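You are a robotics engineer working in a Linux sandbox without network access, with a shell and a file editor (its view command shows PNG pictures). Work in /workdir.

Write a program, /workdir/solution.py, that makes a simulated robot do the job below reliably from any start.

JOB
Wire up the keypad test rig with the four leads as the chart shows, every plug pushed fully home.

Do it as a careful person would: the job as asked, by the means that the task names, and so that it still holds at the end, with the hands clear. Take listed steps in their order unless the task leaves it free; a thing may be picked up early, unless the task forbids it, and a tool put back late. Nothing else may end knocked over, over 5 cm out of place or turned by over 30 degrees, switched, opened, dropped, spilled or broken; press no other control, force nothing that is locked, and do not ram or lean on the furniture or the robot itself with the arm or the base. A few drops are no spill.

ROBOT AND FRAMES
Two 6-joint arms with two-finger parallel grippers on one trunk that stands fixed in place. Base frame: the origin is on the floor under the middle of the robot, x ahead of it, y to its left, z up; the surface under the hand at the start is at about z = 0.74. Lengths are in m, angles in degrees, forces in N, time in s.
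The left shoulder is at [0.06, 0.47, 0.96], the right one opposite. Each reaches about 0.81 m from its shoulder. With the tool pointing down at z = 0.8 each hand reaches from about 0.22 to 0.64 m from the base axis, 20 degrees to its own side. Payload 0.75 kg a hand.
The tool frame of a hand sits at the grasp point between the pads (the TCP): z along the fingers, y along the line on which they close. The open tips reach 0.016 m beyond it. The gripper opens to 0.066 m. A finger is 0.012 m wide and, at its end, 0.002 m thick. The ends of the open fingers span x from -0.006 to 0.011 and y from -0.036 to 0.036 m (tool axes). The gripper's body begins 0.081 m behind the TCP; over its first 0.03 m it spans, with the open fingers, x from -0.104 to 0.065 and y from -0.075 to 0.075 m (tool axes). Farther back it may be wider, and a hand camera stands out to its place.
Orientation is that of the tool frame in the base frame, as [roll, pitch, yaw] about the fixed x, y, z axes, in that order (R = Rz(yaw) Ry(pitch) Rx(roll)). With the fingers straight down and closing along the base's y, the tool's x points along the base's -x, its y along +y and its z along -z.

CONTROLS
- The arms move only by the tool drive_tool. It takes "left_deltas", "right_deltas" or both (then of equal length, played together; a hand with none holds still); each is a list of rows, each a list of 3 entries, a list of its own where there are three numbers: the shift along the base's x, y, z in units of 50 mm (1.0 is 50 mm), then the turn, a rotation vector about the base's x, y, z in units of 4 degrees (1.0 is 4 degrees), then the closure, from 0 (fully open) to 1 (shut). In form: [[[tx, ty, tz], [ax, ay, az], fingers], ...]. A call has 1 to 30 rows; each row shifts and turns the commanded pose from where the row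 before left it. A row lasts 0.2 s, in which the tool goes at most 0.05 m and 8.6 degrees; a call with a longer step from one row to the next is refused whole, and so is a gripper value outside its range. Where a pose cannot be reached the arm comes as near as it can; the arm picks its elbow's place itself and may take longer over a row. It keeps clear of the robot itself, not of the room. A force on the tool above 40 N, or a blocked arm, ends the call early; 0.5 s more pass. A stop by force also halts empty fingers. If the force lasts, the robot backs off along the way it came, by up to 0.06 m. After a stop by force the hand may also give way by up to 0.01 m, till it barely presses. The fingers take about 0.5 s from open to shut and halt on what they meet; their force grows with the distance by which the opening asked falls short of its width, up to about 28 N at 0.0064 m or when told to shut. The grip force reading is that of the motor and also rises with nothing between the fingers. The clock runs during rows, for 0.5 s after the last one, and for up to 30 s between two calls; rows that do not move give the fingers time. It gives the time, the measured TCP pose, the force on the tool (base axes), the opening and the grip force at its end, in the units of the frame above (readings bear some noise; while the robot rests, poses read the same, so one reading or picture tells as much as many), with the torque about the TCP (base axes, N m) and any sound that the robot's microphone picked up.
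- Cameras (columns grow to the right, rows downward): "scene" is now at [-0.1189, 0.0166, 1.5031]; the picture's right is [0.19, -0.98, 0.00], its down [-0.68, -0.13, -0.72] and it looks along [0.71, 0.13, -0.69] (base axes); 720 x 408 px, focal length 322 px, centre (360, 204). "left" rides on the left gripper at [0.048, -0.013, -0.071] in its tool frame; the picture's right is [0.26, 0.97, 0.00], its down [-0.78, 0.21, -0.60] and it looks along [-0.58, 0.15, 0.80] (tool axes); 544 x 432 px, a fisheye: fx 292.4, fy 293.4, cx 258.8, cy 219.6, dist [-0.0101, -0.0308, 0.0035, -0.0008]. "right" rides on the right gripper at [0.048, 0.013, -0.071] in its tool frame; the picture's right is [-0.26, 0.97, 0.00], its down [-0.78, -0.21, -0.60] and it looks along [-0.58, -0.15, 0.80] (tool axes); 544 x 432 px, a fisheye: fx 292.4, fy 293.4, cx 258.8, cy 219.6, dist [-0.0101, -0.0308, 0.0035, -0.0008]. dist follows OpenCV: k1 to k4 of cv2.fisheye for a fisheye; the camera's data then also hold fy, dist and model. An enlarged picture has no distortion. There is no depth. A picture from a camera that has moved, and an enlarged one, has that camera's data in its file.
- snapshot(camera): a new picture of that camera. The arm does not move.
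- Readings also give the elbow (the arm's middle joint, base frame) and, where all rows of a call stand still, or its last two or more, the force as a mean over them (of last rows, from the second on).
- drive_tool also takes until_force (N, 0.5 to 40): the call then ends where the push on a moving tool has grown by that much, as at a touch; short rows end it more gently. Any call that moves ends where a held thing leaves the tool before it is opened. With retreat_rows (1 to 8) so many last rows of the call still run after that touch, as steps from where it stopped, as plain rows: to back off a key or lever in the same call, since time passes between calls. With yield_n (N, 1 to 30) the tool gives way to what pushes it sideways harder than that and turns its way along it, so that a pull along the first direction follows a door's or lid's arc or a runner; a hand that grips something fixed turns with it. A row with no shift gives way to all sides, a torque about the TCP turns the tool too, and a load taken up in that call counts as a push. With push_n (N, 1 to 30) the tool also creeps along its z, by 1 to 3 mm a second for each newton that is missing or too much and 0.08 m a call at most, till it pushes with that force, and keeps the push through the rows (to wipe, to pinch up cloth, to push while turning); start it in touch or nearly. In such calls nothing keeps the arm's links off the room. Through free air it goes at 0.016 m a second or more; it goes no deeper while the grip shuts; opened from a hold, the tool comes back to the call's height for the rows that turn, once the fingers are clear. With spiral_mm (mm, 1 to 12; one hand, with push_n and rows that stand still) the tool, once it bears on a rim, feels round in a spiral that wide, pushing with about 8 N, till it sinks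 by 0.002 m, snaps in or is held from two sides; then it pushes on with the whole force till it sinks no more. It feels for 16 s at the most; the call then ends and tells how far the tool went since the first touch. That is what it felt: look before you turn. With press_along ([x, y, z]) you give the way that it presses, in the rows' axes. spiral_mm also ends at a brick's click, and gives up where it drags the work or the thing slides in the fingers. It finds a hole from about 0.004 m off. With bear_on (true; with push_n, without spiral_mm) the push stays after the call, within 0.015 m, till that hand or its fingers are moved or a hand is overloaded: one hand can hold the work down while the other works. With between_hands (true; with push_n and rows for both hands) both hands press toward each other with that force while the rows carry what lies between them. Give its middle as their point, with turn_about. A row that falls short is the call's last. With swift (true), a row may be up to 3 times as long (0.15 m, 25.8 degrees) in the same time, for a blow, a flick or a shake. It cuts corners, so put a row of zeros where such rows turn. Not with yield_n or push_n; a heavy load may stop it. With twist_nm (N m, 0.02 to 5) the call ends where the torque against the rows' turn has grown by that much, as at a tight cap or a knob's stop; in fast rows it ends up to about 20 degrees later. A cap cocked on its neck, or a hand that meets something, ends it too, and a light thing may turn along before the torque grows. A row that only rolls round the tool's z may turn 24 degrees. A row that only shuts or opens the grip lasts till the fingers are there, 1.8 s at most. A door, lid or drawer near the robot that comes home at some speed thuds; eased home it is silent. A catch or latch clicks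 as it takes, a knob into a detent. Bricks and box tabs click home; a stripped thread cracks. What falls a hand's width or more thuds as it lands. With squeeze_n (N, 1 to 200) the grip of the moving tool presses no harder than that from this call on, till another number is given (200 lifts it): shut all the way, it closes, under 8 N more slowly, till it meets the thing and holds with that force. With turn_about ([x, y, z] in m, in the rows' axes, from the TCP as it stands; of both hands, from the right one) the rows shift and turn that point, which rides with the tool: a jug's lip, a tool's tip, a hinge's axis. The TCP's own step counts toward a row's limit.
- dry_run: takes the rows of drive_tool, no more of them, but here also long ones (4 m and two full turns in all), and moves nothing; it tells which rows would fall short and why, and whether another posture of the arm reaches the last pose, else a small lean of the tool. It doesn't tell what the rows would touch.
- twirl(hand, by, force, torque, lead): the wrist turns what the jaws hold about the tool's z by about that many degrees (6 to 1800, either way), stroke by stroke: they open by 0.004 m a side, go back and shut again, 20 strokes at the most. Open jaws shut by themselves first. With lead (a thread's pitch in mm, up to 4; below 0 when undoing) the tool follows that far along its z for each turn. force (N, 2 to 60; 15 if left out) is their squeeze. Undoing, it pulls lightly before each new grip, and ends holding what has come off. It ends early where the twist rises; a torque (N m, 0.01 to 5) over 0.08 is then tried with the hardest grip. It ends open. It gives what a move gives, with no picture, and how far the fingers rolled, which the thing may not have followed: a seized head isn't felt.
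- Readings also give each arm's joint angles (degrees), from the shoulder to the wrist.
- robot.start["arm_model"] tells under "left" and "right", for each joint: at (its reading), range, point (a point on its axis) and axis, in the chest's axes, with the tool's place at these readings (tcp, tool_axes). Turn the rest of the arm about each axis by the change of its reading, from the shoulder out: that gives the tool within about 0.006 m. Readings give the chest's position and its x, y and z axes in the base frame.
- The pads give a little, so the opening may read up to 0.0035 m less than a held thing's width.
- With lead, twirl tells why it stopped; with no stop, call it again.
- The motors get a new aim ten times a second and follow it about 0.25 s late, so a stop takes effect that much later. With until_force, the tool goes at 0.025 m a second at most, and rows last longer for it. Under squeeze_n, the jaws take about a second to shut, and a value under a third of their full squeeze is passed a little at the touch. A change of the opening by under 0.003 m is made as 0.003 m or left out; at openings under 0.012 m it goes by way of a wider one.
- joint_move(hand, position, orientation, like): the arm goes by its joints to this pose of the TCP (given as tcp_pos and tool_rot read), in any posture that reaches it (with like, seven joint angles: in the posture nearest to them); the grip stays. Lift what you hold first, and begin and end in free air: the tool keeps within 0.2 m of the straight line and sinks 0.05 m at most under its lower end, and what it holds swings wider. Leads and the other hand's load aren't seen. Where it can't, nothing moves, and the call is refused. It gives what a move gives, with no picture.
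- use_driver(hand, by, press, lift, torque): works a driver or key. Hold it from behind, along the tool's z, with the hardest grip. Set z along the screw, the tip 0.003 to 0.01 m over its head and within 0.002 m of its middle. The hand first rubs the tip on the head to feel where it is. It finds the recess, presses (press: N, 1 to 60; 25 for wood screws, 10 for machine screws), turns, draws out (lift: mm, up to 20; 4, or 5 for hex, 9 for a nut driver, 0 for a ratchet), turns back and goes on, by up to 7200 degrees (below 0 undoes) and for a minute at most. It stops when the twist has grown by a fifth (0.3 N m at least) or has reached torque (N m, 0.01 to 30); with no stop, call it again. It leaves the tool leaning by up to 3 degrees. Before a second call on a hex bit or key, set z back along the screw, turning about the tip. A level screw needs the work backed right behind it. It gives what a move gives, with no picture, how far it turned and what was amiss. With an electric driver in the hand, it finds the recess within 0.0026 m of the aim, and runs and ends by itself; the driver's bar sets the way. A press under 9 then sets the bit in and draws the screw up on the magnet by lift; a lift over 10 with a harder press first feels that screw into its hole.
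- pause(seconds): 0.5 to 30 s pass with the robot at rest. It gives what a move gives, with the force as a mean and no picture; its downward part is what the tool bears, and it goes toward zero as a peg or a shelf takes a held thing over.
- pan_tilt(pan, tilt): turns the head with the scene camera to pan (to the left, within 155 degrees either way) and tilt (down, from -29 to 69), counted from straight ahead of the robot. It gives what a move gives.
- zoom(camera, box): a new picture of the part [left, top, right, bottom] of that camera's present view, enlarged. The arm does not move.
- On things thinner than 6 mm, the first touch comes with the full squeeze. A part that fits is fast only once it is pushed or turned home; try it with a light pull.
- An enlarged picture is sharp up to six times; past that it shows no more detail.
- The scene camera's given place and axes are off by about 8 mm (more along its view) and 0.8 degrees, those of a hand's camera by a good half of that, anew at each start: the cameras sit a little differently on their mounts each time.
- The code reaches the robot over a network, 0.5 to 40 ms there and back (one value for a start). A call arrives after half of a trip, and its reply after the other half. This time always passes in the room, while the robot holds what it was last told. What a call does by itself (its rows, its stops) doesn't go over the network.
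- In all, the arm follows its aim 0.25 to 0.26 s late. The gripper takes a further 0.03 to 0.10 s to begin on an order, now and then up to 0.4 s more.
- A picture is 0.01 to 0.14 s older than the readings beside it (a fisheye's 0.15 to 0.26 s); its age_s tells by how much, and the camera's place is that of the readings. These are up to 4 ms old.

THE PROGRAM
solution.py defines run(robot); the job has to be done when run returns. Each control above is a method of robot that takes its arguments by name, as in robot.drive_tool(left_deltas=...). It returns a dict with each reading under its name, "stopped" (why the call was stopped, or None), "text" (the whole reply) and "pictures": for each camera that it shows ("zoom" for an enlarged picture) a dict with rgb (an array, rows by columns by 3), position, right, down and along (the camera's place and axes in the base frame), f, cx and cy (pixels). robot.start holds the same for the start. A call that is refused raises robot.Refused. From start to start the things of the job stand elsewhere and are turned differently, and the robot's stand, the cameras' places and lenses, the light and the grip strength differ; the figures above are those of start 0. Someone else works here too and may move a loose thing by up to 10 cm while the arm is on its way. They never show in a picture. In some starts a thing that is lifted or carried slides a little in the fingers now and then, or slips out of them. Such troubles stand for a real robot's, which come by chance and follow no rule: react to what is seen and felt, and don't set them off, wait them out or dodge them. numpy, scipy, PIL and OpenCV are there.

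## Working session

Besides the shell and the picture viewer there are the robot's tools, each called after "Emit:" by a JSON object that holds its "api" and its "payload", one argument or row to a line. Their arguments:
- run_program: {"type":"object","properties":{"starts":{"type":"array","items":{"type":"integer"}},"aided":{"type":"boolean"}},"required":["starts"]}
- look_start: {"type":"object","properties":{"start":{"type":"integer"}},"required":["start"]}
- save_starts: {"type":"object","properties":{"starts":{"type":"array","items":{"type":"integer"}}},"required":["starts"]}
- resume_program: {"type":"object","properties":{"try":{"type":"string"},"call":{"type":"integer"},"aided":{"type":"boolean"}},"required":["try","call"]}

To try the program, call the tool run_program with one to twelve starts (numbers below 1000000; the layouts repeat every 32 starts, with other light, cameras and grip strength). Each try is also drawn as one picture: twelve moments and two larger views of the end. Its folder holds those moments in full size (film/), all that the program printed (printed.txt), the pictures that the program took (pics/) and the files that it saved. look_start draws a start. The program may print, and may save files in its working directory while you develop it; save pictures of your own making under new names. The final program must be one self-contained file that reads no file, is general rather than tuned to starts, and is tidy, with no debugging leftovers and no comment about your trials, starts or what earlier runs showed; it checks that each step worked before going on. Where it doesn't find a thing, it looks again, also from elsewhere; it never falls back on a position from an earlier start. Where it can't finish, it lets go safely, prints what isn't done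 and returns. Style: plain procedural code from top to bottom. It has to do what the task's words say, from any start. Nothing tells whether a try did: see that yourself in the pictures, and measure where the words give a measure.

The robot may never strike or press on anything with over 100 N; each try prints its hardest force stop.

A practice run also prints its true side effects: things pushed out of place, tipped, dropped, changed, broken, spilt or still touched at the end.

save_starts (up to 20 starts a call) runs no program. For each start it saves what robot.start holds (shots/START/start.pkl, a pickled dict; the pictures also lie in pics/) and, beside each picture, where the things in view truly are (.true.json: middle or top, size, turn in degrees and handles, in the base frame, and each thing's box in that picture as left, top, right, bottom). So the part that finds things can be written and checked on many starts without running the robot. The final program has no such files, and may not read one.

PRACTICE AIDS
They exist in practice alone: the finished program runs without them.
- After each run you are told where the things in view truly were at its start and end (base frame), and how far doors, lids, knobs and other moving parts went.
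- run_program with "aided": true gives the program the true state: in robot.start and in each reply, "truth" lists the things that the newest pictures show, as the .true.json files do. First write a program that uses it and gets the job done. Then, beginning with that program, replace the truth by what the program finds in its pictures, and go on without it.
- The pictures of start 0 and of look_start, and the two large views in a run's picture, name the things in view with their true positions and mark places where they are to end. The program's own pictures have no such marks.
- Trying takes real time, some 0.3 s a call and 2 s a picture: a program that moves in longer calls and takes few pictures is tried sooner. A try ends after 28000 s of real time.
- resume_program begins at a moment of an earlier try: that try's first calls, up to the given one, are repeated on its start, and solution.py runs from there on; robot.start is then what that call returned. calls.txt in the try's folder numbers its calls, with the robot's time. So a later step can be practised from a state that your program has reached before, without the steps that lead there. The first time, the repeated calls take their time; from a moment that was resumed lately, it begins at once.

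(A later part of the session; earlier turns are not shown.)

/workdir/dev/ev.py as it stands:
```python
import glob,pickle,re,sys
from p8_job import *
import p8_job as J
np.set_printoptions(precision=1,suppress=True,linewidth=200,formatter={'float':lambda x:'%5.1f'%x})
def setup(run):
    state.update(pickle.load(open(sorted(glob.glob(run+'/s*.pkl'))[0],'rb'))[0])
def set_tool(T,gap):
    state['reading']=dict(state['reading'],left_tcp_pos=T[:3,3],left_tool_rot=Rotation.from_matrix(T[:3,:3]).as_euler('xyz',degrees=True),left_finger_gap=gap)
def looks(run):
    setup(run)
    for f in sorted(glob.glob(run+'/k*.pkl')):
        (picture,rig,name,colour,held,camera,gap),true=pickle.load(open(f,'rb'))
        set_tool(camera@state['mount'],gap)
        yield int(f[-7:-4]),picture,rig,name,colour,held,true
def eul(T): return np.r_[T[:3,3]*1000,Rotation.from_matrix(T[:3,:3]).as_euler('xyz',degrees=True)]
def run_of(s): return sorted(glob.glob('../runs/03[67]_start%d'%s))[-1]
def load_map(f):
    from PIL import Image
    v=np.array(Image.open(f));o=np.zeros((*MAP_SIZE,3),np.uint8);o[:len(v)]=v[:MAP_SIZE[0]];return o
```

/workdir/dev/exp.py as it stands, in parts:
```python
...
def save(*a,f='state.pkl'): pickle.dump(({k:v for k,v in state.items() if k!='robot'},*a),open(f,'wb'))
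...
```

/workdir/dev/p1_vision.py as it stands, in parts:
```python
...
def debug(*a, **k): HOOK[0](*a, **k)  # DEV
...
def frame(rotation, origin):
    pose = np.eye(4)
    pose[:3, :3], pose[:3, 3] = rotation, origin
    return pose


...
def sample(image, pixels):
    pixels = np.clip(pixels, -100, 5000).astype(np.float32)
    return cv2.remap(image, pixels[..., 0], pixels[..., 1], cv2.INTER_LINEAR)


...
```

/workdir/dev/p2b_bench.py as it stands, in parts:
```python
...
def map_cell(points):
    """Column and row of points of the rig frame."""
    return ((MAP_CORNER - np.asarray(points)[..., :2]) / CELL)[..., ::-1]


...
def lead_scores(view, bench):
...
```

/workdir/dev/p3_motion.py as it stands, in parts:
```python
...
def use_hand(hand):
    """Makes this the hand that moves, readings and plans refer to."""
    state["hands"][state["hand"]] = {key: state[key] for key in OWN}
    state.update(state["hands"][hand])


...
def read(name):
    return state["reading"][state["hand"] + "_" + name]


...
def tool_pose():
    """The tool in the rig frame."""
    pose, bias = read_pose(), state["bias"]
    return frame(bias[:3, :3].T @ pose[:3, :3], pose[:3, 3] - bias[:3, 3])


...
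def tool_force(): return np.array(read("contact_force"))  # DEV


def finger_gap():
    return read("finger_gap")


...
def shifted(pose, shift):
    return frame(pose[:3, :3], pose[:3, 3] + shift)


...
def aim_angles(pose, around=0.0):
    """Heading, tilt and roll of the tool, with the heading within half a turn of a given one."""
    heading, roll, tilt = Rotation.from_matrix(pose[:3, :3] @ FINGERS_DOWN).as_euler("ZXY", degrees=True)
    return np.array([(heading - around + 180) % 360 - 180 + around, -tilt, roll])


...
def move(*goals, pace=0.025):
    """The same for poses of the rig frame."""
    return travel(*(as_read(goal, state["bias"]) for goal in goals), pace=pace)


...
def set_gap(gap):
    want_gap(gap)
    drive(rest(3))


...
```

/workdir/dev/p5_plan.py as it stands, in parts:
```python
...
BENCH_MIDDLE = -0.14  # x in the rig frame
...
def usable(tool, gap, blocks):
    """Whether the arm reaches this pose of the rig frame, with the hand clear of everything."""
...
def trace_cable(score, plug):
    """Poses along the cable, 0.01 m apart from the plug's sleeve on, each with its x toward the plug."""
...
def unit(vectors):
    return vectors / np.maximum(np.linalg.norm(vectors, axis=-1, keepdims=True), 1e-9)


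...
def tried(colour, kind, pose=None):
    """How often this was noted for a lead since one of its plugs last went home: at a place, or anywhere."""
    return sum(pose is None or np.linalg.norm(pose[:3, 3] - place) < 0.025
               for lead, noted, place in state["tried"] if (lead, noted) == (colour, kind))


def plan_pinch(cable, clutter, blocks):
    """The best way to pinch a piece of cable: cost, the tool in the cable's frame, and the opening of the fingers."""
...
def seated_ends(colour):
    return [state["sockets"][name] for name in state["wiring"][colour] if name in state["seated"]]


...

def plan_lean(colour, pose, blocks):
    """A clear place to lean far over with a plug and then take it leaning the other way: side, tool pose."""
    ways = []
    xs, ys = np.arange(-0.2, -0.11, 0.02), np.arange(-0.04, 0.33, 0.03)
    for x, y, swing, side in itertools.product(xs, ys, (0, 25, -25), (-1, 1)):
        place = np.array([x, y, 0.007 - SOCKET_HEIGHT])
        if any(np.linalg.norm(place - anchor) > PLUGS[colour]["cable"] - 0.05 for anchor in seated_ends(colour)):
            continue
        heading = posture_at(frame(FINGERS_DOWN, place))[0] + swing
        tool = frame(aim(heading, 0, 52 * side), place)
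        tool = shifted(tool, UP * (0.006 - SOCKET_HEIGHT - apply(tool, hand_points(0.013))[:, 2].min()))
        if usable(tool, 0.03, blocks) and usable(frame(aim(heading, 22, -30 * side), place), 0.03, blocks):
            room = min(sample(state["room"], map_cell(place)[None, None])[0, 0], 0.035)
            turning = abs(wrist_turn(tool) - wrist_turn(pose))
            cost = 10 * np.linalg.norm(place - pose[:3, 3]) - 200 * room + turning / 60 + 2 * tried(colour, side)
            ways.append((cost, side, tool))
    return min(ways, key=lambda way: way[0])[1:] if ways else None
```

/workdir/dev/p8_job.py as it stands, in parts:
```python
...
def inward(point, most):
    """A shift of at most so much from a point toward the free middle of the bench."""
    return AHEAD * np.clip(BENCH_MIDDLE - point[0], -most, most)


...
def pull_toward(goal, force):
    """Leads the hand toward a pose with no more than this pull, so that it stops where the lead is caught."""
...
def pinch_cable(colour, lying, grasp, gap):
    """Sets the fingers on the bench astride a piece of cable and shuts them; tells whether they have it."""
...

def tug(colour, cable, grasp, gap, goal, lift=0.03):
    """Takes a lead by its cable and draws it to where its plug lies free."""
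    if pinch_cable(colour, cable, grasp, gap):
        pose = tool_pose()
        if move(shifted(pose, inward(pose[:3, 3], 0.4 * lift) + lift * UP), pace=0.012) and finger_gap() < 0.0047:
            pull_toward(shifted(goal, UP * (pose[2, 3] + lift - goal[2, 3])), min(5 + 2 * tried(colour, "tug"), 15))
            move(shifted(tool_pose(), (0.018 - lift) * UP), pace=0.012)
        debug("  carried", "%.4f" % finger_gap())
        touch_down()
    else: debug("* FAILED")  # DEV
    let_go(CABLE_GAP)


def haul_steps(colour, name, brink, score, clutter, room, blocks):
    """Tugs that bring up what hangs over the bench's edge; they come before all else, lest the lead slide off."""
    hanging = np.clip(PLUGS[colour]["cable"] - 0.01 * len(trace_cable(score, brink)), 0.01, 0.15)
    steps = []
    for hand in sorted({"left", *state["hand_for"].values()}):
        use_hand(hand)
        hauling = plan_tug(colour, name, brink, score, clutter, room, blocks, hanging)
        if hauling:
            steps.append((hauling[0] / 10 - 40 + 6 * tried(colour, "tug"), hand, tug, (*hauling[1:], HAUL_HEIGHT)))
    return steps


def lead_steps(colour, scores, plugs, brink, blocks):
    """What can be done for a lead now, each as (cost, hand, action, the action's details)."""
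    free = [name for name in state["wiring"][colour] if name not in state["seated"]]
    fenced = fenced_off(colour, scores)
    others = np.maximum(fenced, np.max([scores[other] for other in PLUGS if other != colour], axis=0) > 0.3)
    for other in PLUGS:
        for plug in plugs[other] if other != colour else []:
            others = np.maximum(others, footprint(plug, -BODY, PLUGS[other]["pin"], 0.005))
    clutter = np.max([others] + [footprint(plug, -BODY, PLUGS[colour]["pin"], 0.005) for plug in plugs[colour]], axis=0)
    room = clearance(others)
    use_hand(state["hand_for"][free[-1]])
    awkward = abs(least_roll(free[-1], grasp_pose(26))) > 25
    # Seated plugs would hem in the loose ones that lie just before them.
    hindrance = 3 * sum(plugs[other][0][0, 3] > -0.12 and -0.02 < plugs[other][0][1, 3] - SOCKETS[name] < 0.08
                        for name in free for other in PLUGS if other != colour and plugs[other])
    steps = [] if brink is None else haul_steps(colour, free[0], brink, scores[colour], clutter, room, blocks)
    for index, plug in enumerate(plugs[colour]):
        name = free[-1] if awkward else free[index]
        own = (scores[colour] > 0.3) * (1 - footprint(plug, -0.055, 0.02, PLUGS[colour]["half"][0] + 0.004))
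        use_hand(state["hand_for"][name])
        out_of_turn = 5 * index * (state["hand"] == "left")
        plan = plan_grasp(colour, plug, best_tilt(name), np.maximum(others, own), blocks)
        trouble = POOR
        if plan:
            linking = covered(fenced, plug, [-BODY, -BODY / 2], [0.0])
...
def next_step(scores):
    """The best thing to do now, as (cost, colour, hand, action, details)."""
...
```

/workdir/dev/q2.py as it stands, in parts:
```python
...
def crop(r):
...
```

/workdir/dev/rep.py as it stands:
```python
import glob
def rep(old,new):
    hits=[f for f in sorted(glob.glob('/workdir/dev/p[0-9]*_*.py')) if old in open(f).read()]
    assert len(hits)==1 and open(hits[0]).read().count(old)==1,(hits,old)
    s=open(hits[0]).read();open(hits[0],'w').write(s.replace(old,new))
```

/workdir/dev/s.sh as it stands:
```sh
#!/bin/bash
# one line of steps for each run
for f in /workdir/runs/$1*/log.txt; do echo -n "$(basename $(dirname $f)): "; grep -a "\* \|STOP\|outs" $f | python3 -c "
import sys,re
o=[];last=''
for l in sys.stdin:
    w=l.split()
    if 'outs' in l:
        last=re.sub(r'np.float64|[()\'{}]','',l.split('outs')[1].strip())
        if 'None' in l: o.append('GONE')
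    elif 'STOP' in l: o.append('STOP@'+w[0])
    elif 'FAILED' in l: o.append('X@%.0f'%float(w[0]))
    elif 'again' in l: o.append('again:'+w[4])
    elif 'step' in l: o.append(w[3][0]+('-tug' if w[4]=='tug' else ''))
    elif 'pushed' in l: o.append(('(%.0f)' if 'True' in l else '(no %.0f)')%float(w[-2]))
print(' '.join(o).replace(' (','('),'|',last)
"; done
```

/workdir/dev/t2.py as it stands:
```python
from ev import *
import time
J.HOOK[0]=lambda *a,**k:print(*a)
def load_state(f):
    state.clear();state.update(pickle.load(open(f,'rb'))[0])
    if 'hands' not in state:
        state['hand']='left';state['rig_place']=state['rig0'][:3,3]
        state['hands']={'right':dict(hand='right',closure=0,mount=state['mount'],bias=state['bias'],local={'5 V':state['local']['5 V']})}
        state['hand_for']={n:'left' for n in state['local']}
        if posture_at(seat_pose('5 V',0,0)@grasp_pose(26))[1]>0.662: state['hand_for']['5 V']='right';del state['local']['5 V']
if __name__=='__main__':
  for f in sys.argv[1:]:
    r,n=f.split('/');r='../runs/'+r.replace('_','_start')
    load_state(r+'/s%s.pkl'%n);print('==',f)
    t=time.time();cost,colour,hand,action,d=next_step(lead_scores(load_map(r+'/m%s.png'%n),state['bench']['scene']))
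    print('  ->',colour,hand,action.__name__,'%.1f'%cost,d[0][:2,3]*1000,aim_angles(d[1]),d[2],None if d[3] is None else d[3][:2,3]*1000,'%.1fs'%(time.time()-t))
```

Emit:
{"api": "run_program", "payload": {
  "starts": [51,83]
}}

```text
start 51: the program ran to its end; ended at 973 s after 664 calls; force stops 0; side effects: none; picture: runs/082_start51/film.png
truly, at the start (base frame, m): red lead middle [0.462, -0.005, 0.743]; red plug middle [0.458, 0.176, 0.746], turned 1.0 degrees; red plug middle [0.465, -0.187, 0.746], turned -179.0 degrees; yellow lead middle [0.495, 0.187, 0.743]; yellow plug middle [0.484, 0.426, 0.746], turned 0.0 degrees; yellow plug middle [0.51, -0.05, 0.746], turned -176.0 degrees; green lead middle [0.313, 0.022, 0.732]; green plug middle [0.207, 0.108, 0.603], turned 109.0 degrees; green plug middle [0.487, -0.125, 0.746], turned -130.0 degrees; blue lead middle [0.315, 0.202, 0.742]; blue plug middle [0.313, 0.476, 0.746], turned 0.0 degrees; blue plug middle [0.316, -0.071, 0.746], turned -180.0 degrees
truly, at the end (base frame, m): red lead middle [0.417, -0.045, 0.764]; red plug middle [0.511, -0.013, 0.785], turned -91.0 degrees; red plug middle [0.511, -0.103, 0.784], turned -91.0 degrees; yellow lead middle [0.395, 0.2, 0.763]; yellow plug middle [0.512, 0.289, 0.784], turned -90.0 degrees; yellow plug middle [0.512, 0.143, 0.785], turned -90.0 degrees; green lead middle [0.404, 0.168, 0.765]; green plug middle [0.513, 0.237, 0.785], turned -90.0 degrees; green plug middle [0.513, 0.039, 0.785], turned 87.0 degrees; blue lead middle [0.388, 0.238, 0.758]; blue plug middle [0.512, 0.393, 0.785], turned -90.0 degrees; blue plug middle [0.512, 0.091, 0.785], turned -90.0 degrees; top frame middle [0.46,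 -0.442, 0.761], turned -90.0 degrees; green membrane middle [0.46, -0.53, 0.757], turned -90.0 degrees; parts rest middle [0.46, -0.53, 0.748], turned -90.0 degrees; blue dome sheet middle [0.46, -0.618, 0.759], turned -90.0 degrees

start 83: the program ran to its end; ended at 999 s after 686 calls; force stops 1, the hardest at 40 N; side effects: none; picture: runs/082_start83/film.png
truly, at the start (base frame, m): red lead middle [0.462, -0.006, 0.743]; red plug middle [0.458, 0.176, 0.746], turned 1.0 degrees; red plug middle [0.465, -0.187, 0.746], turned -179.0 degrees; yellow lead middle [0.495, 0.187, 0.743]; yellow plug middle [0.484, 0.425, 0.746], turned 0.0 degrees; yellow plug middle [0.509, -0.051, 0.746], turned -176.0 degrees; green lead middle [0.313, 0.021, 0.732]; green plug middle [0.207, 0.108, 0.603], turned 108.0 degrees; green plug middle [0.486, -0.126, 0.746], turned -130.0 degrees; blue lead middle [0.315, 0.202, 0.742]; blue plug middle [0.313, 0.476, 0.746], turned 0.0 degrees; blue plug middle [0.316, -0.071, 0.746], turned -180.0 degrees; top frame middle [0.46, -0.442, 0.761], turned -90.0 degrees
truly, at the end (base frame, m): red lead middle [0.417, -0.048, 0.766]; red plug middle [0.511, -0.012, 0.785], turned -92.0 degrees; red plug middle [0.511, -0.104, 0.785], turned -91.0 degrees; yellow lead middle [0.391, 0.215, 0.761]; yellow plug middle [0.513, 0.289, 0.785], turned -90.0 degrees; yellow plug middle [0.513, 0.143, 0.785], turned -90.0 degrees; green lead middle [0.301, 0.23, 0.728]; green plug middle [0.201, 0.231, 0.554], turned -81.0 degrees; green plug middle [0.513, 0.237, 0.785], turned 91.0 degrees; blue lead middle [0.39, 0.239, 0.758]; blue plug middle [0.512, 0.393, 0.785], turned -90.0 degrees; blue plug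 middle [0.513, 0.091, 0.785], turned -90.0 degrees; top frame middle [0.46, -0.442, 0.761], turned -90.0 degrees; green membrane middle [0.46, -0.53, 0.757], turned -90.0 degrees; parts rest middle [0.46, -0.53, 0.748], turned -90.0 degrees; blue dome sheet middle [0.46, -0.618, 0.759], turned -90.0 degrees
Not done: the green lead is not home in START.
```

```bash
cd /workdir/dev; ./s.sh 082; python - <<'EOF'
import glob
from PIL import Image,ImageDraw
ims=[]
for r in ('082_start51','082_start83'):
    for f in sorted(glob.glob('../runs/'+r+'/m*.png')):
        im=Image.open(f).crop((60,0,900,320)).resize((462,176),Image.LANCZOS);ImageDraw.Draw(im).text((3,165),f[8:],fill=(255,255,255));ims.append(im)
W,H=ims[0].size;M=Image.new('RGB',(W*4,H*((len(ims)+3)//4)))
for i,im in enumerate(ims): M.paste(im,(i%4*W,i//4*H))
M.save('/tmp/a.png')
EOF
grep -a "step\|FAILED\|aside\|cable gap\|pull\|carried\|survey\|options green" ../runs/082_start83/log.txt | cut -c1-200 | head -120
```

```text
082_start51: g-tug g-tug r-tug r(13) r(12) y-tug y X@411 y-tug y(6) y(7) b(8) b(9) g-tug g(7) g(9) again:C(no 10) | 5 V: 0.3, LAMP: -0.1, C: 0.8, ROWS: 0.3, A: 0.4, COLS: 0.3, TRIG: -0.6, START: 0.1
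082_start83: g-tug g-tug X@128 g-tug g-tug STOP@233.8 r(10) r(10) g-tug X@407 g-tug X@437 g-tug X@466 y-tug STOP@499.6 y-tug X@545 y-tug y(7) y(7) g-tug g(8) b(8) b(7) | LAMP: -0.2, 5 V: -0.5, C: 0.2, ROWS: -0.0, TRIG: -0.3, A: 0.1, COLS: 0.1
  56.9 #017 survey call 51
  56.9    options green [(array([ -28.03, -200.26]), -40)] 0 [(-38.6, 'l-tug'), (-38.6, 'r-tug'), (17.5, 'l-tug')]
  56.9  * step green tug left -38.65 [-195.19  -48.43] [-180.   22.    0.] 0.02 [-101.18  -79.33]
  73.4    aside -1.06 [-48.53  22.13  -0.2 ] [-197.4   -47.29  -28.48] [-3.7  5.6 12.9]
  78.8    cable gap 0.0014 [-199.6   -49.39  -28.48] [-5.   6.2 15.7]
  85.9    pull 90.82 [20.22 -9.24 -2.8 ] [-36.56  22.01   0.47] [-9.6 13.2  1.6]
  87.4    pull 22.40 [ 5.92 -3.04  0.2 ] [-29.73  22.22   0.33] [-10.   14.6   1.3]
  89.5    carried 0.0012
 103.6 #021 survey call 77
 103.6    options green [(array([ -12.59, -237.16]), -38)] 0 [(-32.4, 'l-tug'), (-32.6, 'r-tug'), (19.7, 'l-tug')]
 103.6  * step green tug right -32.60 [-186.96 -103.96] [ 0. 22.  0.] 0.02 [-118.93 -200.84]
 123.0    aside 1.84 [144.22  22.03  -0.17] [-190.9  -110.85  -34.18] [-2.9 -5.8  8.3]
 128.4    cable gap 0.0003 [-188.6  -107.75  -34.18] [-2.4 -4.6 12.8]
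 128.4  * FAILED
 139.3 #025 survey call 97
 139.3    options green [(array([ -12.62, -233.76]), -35)] 0 [(-26.0, 'l-tug'), (-26.4, 'r-tug'), (21.7, 'l-tug')]
 139.3  * step green tug right -26.46 [-158.61 -133.5 ] [ 0. 22.  0.] 0.02 [-119.04 -260.97]
 158.7    aside 4.54 [137.97  22.03   0.48] [-162.9  -139.55  -34.08] [-6.1 -8.2  9.3]
 168.5    aside -6.04 [137.6   21.84  -1.2 ] [-157.1  -132.55  -34.48] [-4.7 -6.1  7.8]
 178.2    aside -1.52 [137.79  22.23  -0.45] [-160.3  -135.45  -34.18] [-6.9 -9.7  9.1]
 183.5    cable gap 0.0017 [-158.3  -133.55  -34.18] [-5.5 -7.4 14.7]
 190.4    pull 129.80 [  8.06 -50.11   4.4 ] [136.58  22.     0.07] [ 8.9  6.6 -4.9]
 193.3    pull 50.95 [-1.04  2.09 -2.2 ] [134.71  22.07  -0.04] [ 7.1  5.8 -3.3]
 195.4    carried 0.0014
 211.8 #031 survey call 138
 211.8    options green [] 0 [(-20.6, 'l-tug')]
 211.8  * step green tug left -20.64 [-224.57 -190.64] [-180.   22.  -12.] 0.02 [-101.23   19.43]
 229.0    aside -0.80 [-33.    21.97 -12.04] [-222.84 -184.27  -25.57] [-1.6  7.1  8.4]
 233.8    cable gap 0.0055 [-221.84 -183.37  -27.17] [ 2.7 -6.2 -1. ]
 240.8    pull 222.86 [ 54.1 127.7   0.3] [-17.34  20.54  -8.09] [-2.3  6.4 -3.8]
 245.3    pull 138.69 [22.6 55.  -8.7] [ 0.41 21.23 -4.51] [-5.3 10.1 -0.8]
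 248.9    pull 60.10 [ -5.7 -11.1  -4.2] [24.11 22.56 -0.92] [-2.2  2.7  1.7]
 251.0    carried 0.0017
 261.9 #035 survey call 164
 261.9    options green [(array([-278.98,  -65.39]), -150), (array([ -13.73, -197.5 ]), -99)] 0 [(3.8, 'l-connect')]
 261.9  * step red connect left 5.15 [-67.18 126.87] [-8. 26. -8.] LAMP [-69.69 106.43]
 288.2    pull 31.65 [13.25  0.15 -4.41] [83.98 26.41 -7.81] [-10.8  12.    0.1]
 327.4 #043 survey call 216
 327.4    options green [(array([  -8.37, -185.79]), -70)] 0 [(-14.8, 'l-tug'), (-14.4, 'r-tug'), (25.9, 'l-tug')]
 327.4  * step red connect right -0.01 [ -33.44 -273.15] [ 0. 26.  0.] 5 V None
 385.4 #051 survey call 266
 385.4    options green [(array([  -8.51, -185.27]), -70)] 0 [(-14.7, 'l-tug'), (28.7, 'l-tug')]
 385.4  * step green tug left -14.68 [-172.32  -70.88] [160.  22.   0.] 0.03 [-101.03  159.12]
 401.8    aside -3.23 [-23.82  22.19   0.13] [-174.44  -70.07  -25.67] [-4.8  4.7  9.6]
 407.1    cable gap 0.0000 [-172.84  -67.07  -25.67] [-2.6  4.7 14.1]
 407.1  * FAILED
 415.4 #055 survey call 286
 415.4    options green [(array([  -9.42, -183.7 ]), -70)] 0 [(-8.0, 'l-tug'), (29.4, 'l-tug')]
 415.4  * step green tug left -7.98 [-172.29  -69.18] [-180.   22.    0.] 0.02 [-101.03  159.12]
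 431.5    aside 3.64 [-4.25 22.56  0.1 ] [-173.14  -61.77  -24.97] [-1.4  2.8  9.1]
 436.9    cable gap 0.0000 [-173.94  -63.07  -24.67] [-3.   5.5 14.8]
 436.9  * FAILED
 444.9 #059 survey call 306
 444.9    options green [(array([  -7.92, -176.06]), -60)] 0 [(-1.2, 'l-tug'), (31.4, 'l-tug')]
 444.9  * step green tug left -1.21 [-172.21  -68.08] [-180.   22.    0.] 0.02 [-101.02  159.11]
 461.1    aside 1.71 [-4.96 22.37  0.09] [-173.54  -59.67  -24.97] [-2.2  5.6  9.1]
 466.5    cable gap 0.0000 [-173.94  -60.07  -24.77] [-3.  5. 15.]
 466.5  * FAILED
 474.6 #063 survey call 326
 474.6    options green [(array([  -9.2 , -170.86]), -60)] 0 [(5.6, 'l-tug'), (33.4, 'l-tug')]
 474.6  * step yellow tug left -1.43 [-42.75 312.72] [-40.  22. -12.] 0.03 [-158.62  323.47]
 490.7    aside -1.53 [ 47.39  22.1  -11.97] [-39.72 313.66 -22.15] [-8.3  1.1  6.2]
 498.0    cable gap 0.0017 [-37.92 313.86 -24.65] [-6.2 -1.  13.6]
 499.6    carried 0.0000
 511.5 #067 survey call 350
 511.5    options green [(array([  -9.18, -170.87]), -60)] 0 [(5.6, 'l-tug'), (33.4, 'l-tug')]
 511.5  * step yellow tug left 0.36 [-69.11 176.85] [-20.  22.   0.] 0.03 [-220.8   18.9]
 525.9    aside 6.66 [75.69 22.16  0.75] [-69.74 167.88 -11.85] [-25.5  10.9   9.1]
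 532.1    aside -8.60 [65.44 21.86 -3.04] [-50.74 174.48   4.45] [-9.   3.6  9.8]
 543.8    aside -5.94 [58.19 21.73 -1.35] [-58.34 169.88 -25.85] [-1.2  1.4 11. ]
 545.4  * FAILED
 552.6 #073 survey call 379
 552.6    options green [(array([  -9.17, -170.86]), -60)] 0 [(5.6, 'l-tug'), (33.4, 'l-tug')]
 552.6  * step yellow tug left 2.39 [-48.75 274.73] [-20.  22. -12.] 0.03 [-181.13  199.25]
 569.1    aside -4.46 [ 56.32  22.29 -12.67] [-43.62 272.4  -22.99] [-9.7  1.5 17.5]
 576.8    aside -4.40 [ 57.04  22.14 -13.22] [-44.42 274.2  -22.69] [-4.3  0.9  6.6]
 584.5    aside -1.85 [ 56.49  22.3  -12.76] [-46.02 273.7  -22.79] [-2.5  0.3 10.3]
 589.9    cable gap 0.0023 [-48.32 275.4  -25.59] [-6.8  1.5 18.7]
 595.9    pull 141.21 [-51.02 -32.95   4.5 ] [47.04 22.42 -6.84] [ 7.8 -6.1 -5.6]
 599.5    pull 60.90 [ 4.58  3.55 -1.4 ] [33.41 22.37  0.09] [ 5.6 -5.3 -6.7]
 600.8    carried 0.0023
 614.0 #079 survey call 418
 614.0    options green [(array([  -9.17, -170.86]), -60)] 0 [(5.6, 'l-tug'), (33.4, 'l-tug')]
 614.0  * step yellow connect left 1.54 [-107.5   253.07] [ 0. 26.  0.] C [-205.04  408.64]
 640.3    pull 173.49 [-30.42 108.34   1.64] [28.49 24.93  0.54] [ 5.8 -5.9 -5.2]
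 644.8    pull 112.54 [-20.32  72.84  -0.06] [28.56 25.12  0.45] [ 7.1 -5.6 -4.4]
 648.9    pull 75.62 [-13.22  44.94  -0.26] [28.48 25.03  0.72] [ 6.9 -4.6 -4.6]
 651.7    pull 46.84 [-7.62 25.74 -0.66] [29.1  25.22  0.55] [ 7.  -4.8 -4.6]
 653.4    pull 26.85 [-4.62 16.14 -0.36] [28.77 25.13  0.9 ] [ 7.2 -4.5 -3.8]
 654.8    pull 16.79 [-3.32 10.04 -0.36] [28.53 25.13  0.81] [ 6.5 -4.1 -4.4]
 690.1 #087 survey call 468
 690.1    options green [(array([ -50.88, -127.22]), -14)] 0 [(4.1, 'l-tug'), (37.2, 'l-connect'), (40.4, 'l-tug')]
 690.1  * step yellow connect left -0.01 [-122.26  -41.38] [ 0. 26.  0.] ROWS None
 747.9 #095 survey call 513
 747.9    options green [(array([ -50.87, -127.22]), -14)] 0 [(4.1, 'l-tug'), (37.2, 'l-connect'), (39.9, 'l-tug')]
 747.9  * step green tug left 4.07 [-193.15  -91.83] [-180.   22.    0.] 0.02 [-101.11  139.21]
 763.1    aside -2.64 [-8.65 21.83  0.36] [-195.54  -85.87  -24.97] [-3.2  9.2  8.9]
 768.3    cable gap 0.0020 [-196.44  -88.57  -24.97] [-1.7  1.9 13.3]
 775.5    pull 232.32 [ 45.83 145.78  12.9 ] [ 2.47 21.18  1.83] [ 1.2 -2.4 -2.8]
 780.0    pull 153.36 [20.93 69.18  1.9 ] [15.28 22.18  1.09] [-3.9  5.9 -1.3]
 784.1    pull 72.31 [-1.07 -6.22 -1.1 ] [32.02 22.28 -0.08] [-4.4  3.4 -3.1]
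 786.3    carried 0.0017
 798.9 #099 survey call 541
 798.9    options green [(array([-160.71,  162.43]), 10)] 0 [(9.0, 'l-connect')]
 798.9  * step green connect left 8.99 [-160.71  162.43] [ 0. 26.  0.] TRIG None
 854.0 #107 survey call 586
 854.0    options green [] 0 []
 854.0  * step blue connect left -0.01 [-212.1   423.36] [ 0. 20.  0.] A [-212.1   404.47]
 878.9    pull 32.99 [-16.48  -1.79  -1.12] [89.59 20.75  0.36] [ 8.3 -0.3 -5.1]
 880.3    pull 16.61 [-4.78 -1.09 -1.12] [89.67 21.15  0.82] [ 8.5 -1.2 -5. ]
 915.8 #115 survey call 632
 915.8    options green [] 0 []
 915.8  * step blue connect left -0.01 [-213.6  -133.06] [ 0. 26.  0.] COLS None
 976.4 #123 survey call 677
 976.4    options green [] 0 []
 982.0 #124 hand survey call 679
 982.0    options green [] 0 []
 990.5 #125 hand survey call 682
 990.5    options green [] 0 []
 995.7 #126 hand survey call 684
```

View /tmp/a.png

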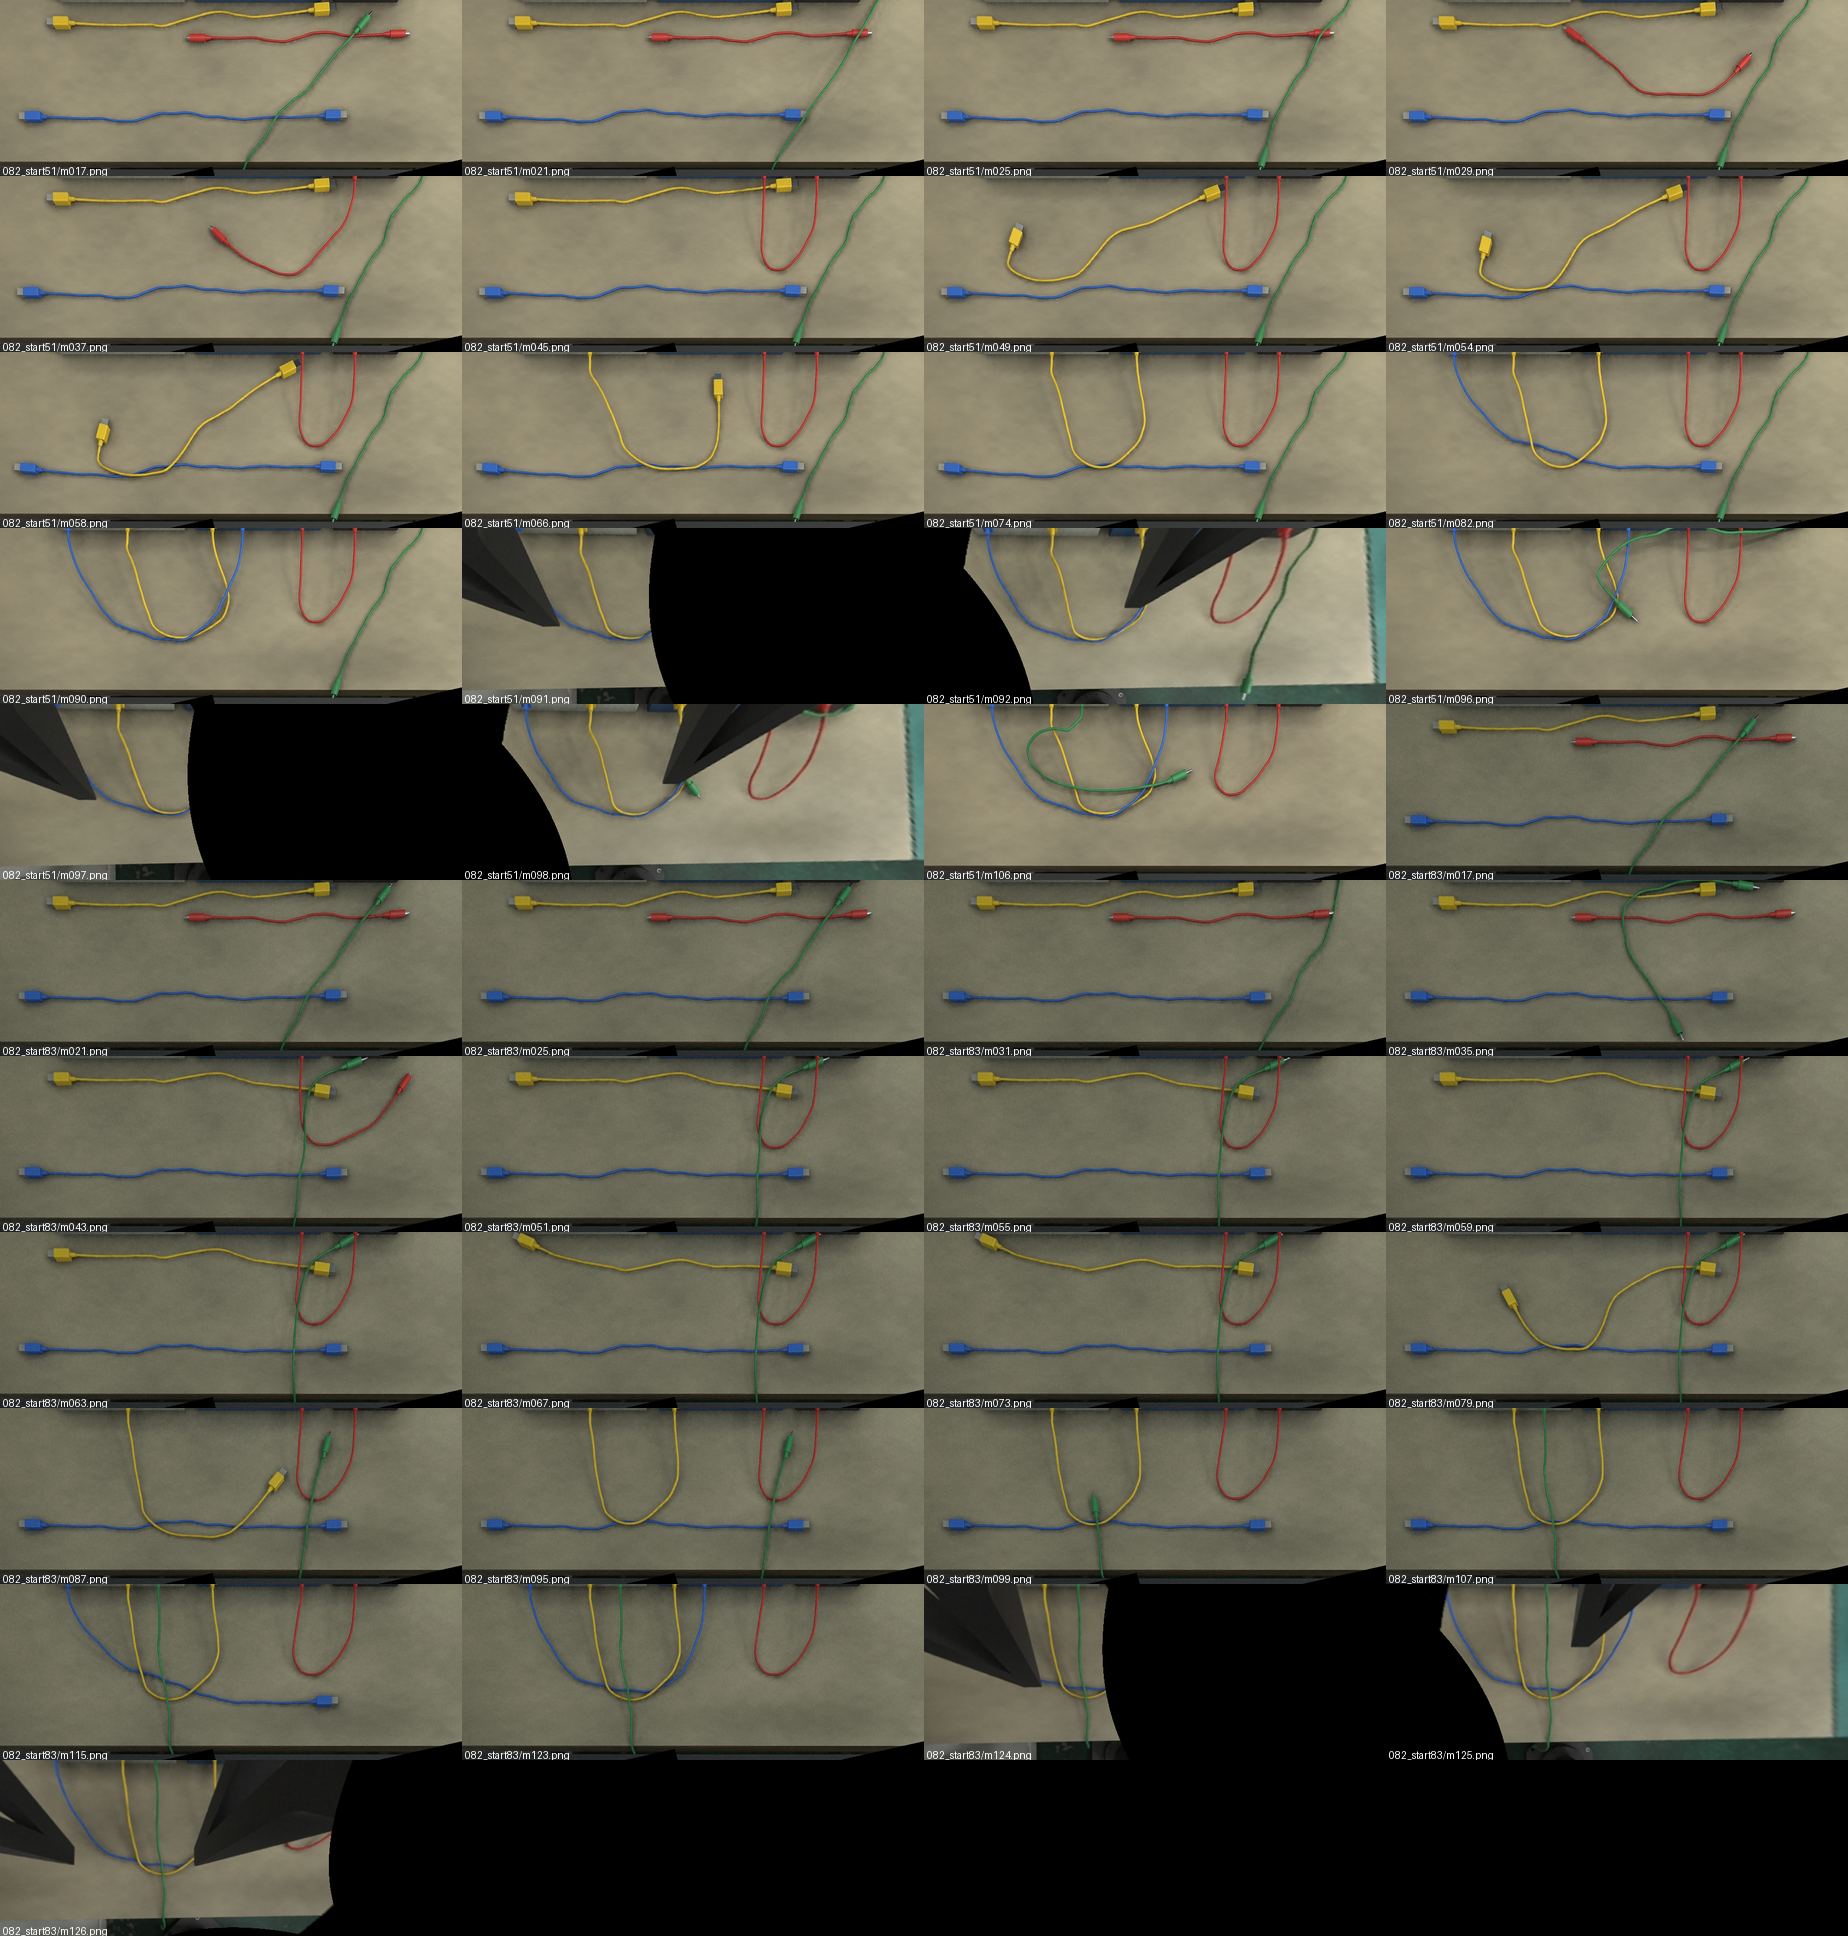

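```bash
cd /workdir/dev; cp old12/p5_plan.py p5_plan.py; python - <<'EOF'
from rep import rep
rep('''def plan_lean(colour, pose, blocks):''','''def plan_haul(colour, brink, score, clutter, room, blocks):
    """The best way to lift what hangs over the bench's edge and lay it out sideways: as a tug, with a high pose."""
    pieces, plans = trace_cable(score, brink), []
    hanging = np.clip(PLUGS[colour]["cable"] - 0.01 * len(pieces), 0, 0.16) + BODY + SLEEVE
    for count, cable in list(enumerate(pieces, 1))[3:15]:
        pinch = plan_pinch(cable, clutter, blocks)
        if pinch is None:
            continue
        effort, grasp, gap = pinch
        y, side = cable[1, 3], 1 if cable[1, 3] < 0.1 else -1
        places = np.array([[BENCH_MIDDLE, y + 0.25 * side, cable[2, 3]],
                           [BENCH_MIDDLE + 0.02, y + 0.03 * side, cable[2, 3] + 0.01 * count + hanging]])
        for anchor in seated_ends(colour):
            rear = anchor - (BODY + SLEEVE) * AHEAD
            reach = np.minimum(np.linalg.norm(places - rear, axis=1), np.linalg.norm(cable[:3, 3] - rear))
            places = rear + unit(places - rear) * reach[:, None]
        tools = [frame(cable[:3, :3], place) @ grasp for place in places]
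        if all(usable(tool, gap, blocks) for tool in tools):
            crowded = max(0.04 - sample(room, map_cell(cable[:3, 3])[None, None])[0, 0], 0)
            cost = effort + 0.15 * count + 100 * crowded + 4 * tried(colour, "tug", cable)
            plans.append((cost, cable, grasp, gap, *tools))
    return min(plans, key=lambda plan: plan[0], default=None)


def plan_lean(colour, pose, blocks):''')
s=open('p8_job.py').read()
a=s.index('def haul_steps');b=s.index('def lead_steps')
open('p8_job.py','w').write(s[:a]+s[b:])
rep('''    steps = [] if brink is None else haul_steps(colour, free[0], brink, scores[colour], clutter, room, blocks)
''','''    steps = []
    for hand in sorted({"left", *state["hand_for"].values()}) if brink is not None else []:
        use_hand(hand)
        hauling = plan_haul(colour, brink, scores[colour], clutter, room, blocks)
        if hauling:  # this comes before all else, lest the lead slide off the bench
            steps.append((hauling[0] - 45 + 5 * tried(colour, "tug"), hand, tug, hauling[1:]))
''')
rep('''def tug(colour, cable, grasp, gap, goal, lift=0.03):
    """Takes a lead by its cable and draws it to where its plug lies free."""
    if pinch_cable(colour, cable, grasp, gap):
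        pose = tool_pose()
        if move(shifted(pose, inward(pose[:3, 3], 0.4 * lift) + lift * UP), pace=0.012) and finger_gap() < 0.0047:
            pull_toward(shifted(goal, UP * (pose[2, 3] + lift - goal[2, 3])), min(5 + 2 * tried(colour, "tug"), 15))
            move(shifted(tool_pose(), (0.018 - lift) * UP), pace=0.012)
''','''def tug(colour, cable, grasp, gap, goal, *high):
    """Takes a lead by its cable and draws it, by way of any high poses, to where its plug lies free."""
    if pinch_cable(colour, cable, grasp, gap):
        pose = tool_pose()
        if move(shifted(pose, inward(pose[:3, 3], 0.012) + 0.03 * UP), pace=0.012) and finger_gap() < 0.0047:
            for place in (*high, shifted(goal, UP * (pose[2, 3] + 0.03 - goal[2, 3]))):
                pull_toward(place, min(5 + 2 * tried(colour, "tug"), 15))
            move(shifted(tool_pose(), -0.012 * UP), pace=0.012)
''')
EOF
grep -n "def pinch_cable" -A40 p8_job.py | tail -16 | cut -c1-150
```

```text
197-        move(shifted(tool_pose(), 0.02 * UP), pace=0.01)
198-    else:
199-        return False
200-    set_gap(0.013)
201-    touch_down()
202-    drive([wind_up([0, 0, -5, 0, 0, 0]) - np.r_[0.008 * abs(grasp[2, 1]) * UP, 0, 0, 0]])
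203-    debug("  preload", tool_pose()[:3, 3] * 1000, tool_force())
204-    set_gap(0)
205-    debug("  cable gap", "%.4f" % finger_gap(), tool_pose()[:3, 3] * 1000, tool_force())
206-    return 0.0012 < finger_gap() < 0.006
207-
208-
209-def tug(colour, cable, grasp, gap, goal, *high):
210-    """Takes a lead by its cable and draws it, by way of any high poses, to where its plug lies free."""
211-    if pinch_cable(colour, cable, grasp, gap):
212-        pose = tool_pose()
```

```bash
cd /workdir/dev; python - <<'EOF'
from rep import rep
rep('''    debug("  cable gap", "%.4f" % finger_gap(), tool_pose()[:3, 3] * 1000, tool_force())
    return 0.0012''','''    debug("  cable gap", "%.4f" % finger_gap(), tool_pose()[:3, 3] * 1000, tool_force())
    pose = tool_pose()
    for height in (0.006, 0.013):  # a cable that crosses another may stand off the bench
        if finger_gap() <= 0.0012:
            set_gap(0.013)
            for _ in range(2):
                move(shifted(pose, height * UP), pace=0.01)
            set_gap(0)
            debug("  cable gap higher", "%.4f" % finger_gap(), tool_pose()[:3, 3] * 1000, tool_force())
    return 0.0012''')
EOF
cat > t4.py <<'EOF'
from t2 import *
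for f in sys.argv[1:]:
    r,n=f.split('/');r='../runs/'+r.replace('_','_start')
    load_state(r+'/s%s.pkl'%n);print('==',f);state['tried']=[]
    t=time.time();cost,colour,hand,action,d=next_step(lead_scores(load_map(r+'/m%s.png'%n),state['bench']['scene']))
    print('  ->',colour,hand,action.__name__,'%.1f'%cost,d[0][:2,3]*1000,aim_angles(d[1]),d[2],[x[:3,3]*1000 for x in d[3:] if x is not None],'%.1fs'%(time.time()-t))
EOF
python t4.py 082_51/017 082_51/021 082_51/025 082_51/090 082_83/031 082_83/051 082_83/095 082_83/099 082_83/107 082_83/123 | grep -v "options [rby]"
```

```text
== 082_51/017
  options green [(array([-28.0, -200.2]), -40)] 0 [(-41.7, 'l-tug'), (17.5, 'l-tug')]
  -> green left tug -41.7 [-181.5 -63.1] [-180.0  22.0   0.0] 0.022 [array([-140.9, 187.9, -20.3]), array([-120.9, -32.1, 287.7])] 3.5s
== 082_51/021
  options green [] 0 []
  -> red left connect 5.6 [-67.2 125.8] [ -8.0  26.0  -8.0] LAMP [array([-222.5,  97.6,  49.3])] 3.5s
== 082_51/025
  options green [(array([-304.7, -141.0]), 163)] 0 [(11.9, 'l-connect')]
  -> red right tug 5.6 [-62.0 -209.3] [  0.0  22.0  12.0] 0.022 [array([-161.1, -139.2, -20.3])] 3.4s
== 082_51/090
  options green [(array([-304.3, -135.2]), 160)] 0 [(12.3, 'l-connect')]
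  -> green left connect 12.3 [-304.3 -135.2] [ 15.0  26.0  22.0] TRIG [] 0.8s
== 082_83/031
  options green [] 0 []
  -> red left connect 5.2 [-67.1 126.8] [ -8.0  26.0  -8.0] LAMP [array([-69.6, 106.4,  49.3])] 3.4s
== 082_83/051
  options green [(array([ -8.5, -185.3]), -70)] 0 [(-40.8, 'l-tug'), (18.3, 'l-tug')]
  -> green left tug -40.8 [-202.2 -68.1] [-180.0  22.0   0.0] 0.022 [array([-141.3, 182.1, -20.3]), array([-121.3, -37.9, 237.7])] 2.7s
== 082_83/095
  options green [(array([-50.9, -127.2]), -14)] 0 [(37.2, 'l-connect'), (25.1, 'l-tug')]
  -> blue left connect 0.3 [-212.1 423.4] [  0.0  20.0   0.0] A [array([-212.1, 404.5,  49.4])] 1.6s
== 082_83/099
  options green [(array([-160.7, 162.4]), 10)] 0 [(9.0, 'l-connect')]
  -> blue left connect -0.0 [-212.1 423.3] [  0.0  20.0   0.0] A [array([-212.1, 404.5,  49.4])] 1.5s
== 082_83/107
  options green [] 0 []
  -> blue left connect -0.0 [-212.1 423.4] [  0.0  20.0   0.0] A [array([-212.1, 404.5,  49.4])] 1.4s
== 082_83/123
  options green [] 0 []Traceback (most recent call last):
  File "/workdir/dev/t4.py", line 6, in <module>
    print('  ->',colour,hand,action.__name__,'%.1f'%cost,d[0][:2,3]*1000,aim_angles(d[1]),d[2],[x[:3,3]*1000 for x in d[3:] if x is not None],'%.1fs'%(time.time()-t))
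                             ^^^^^^^^^^^^^^^
AttributeError: 'NoneType' object has no attribute '__name__'. Did you mean: '__ne__'?
```

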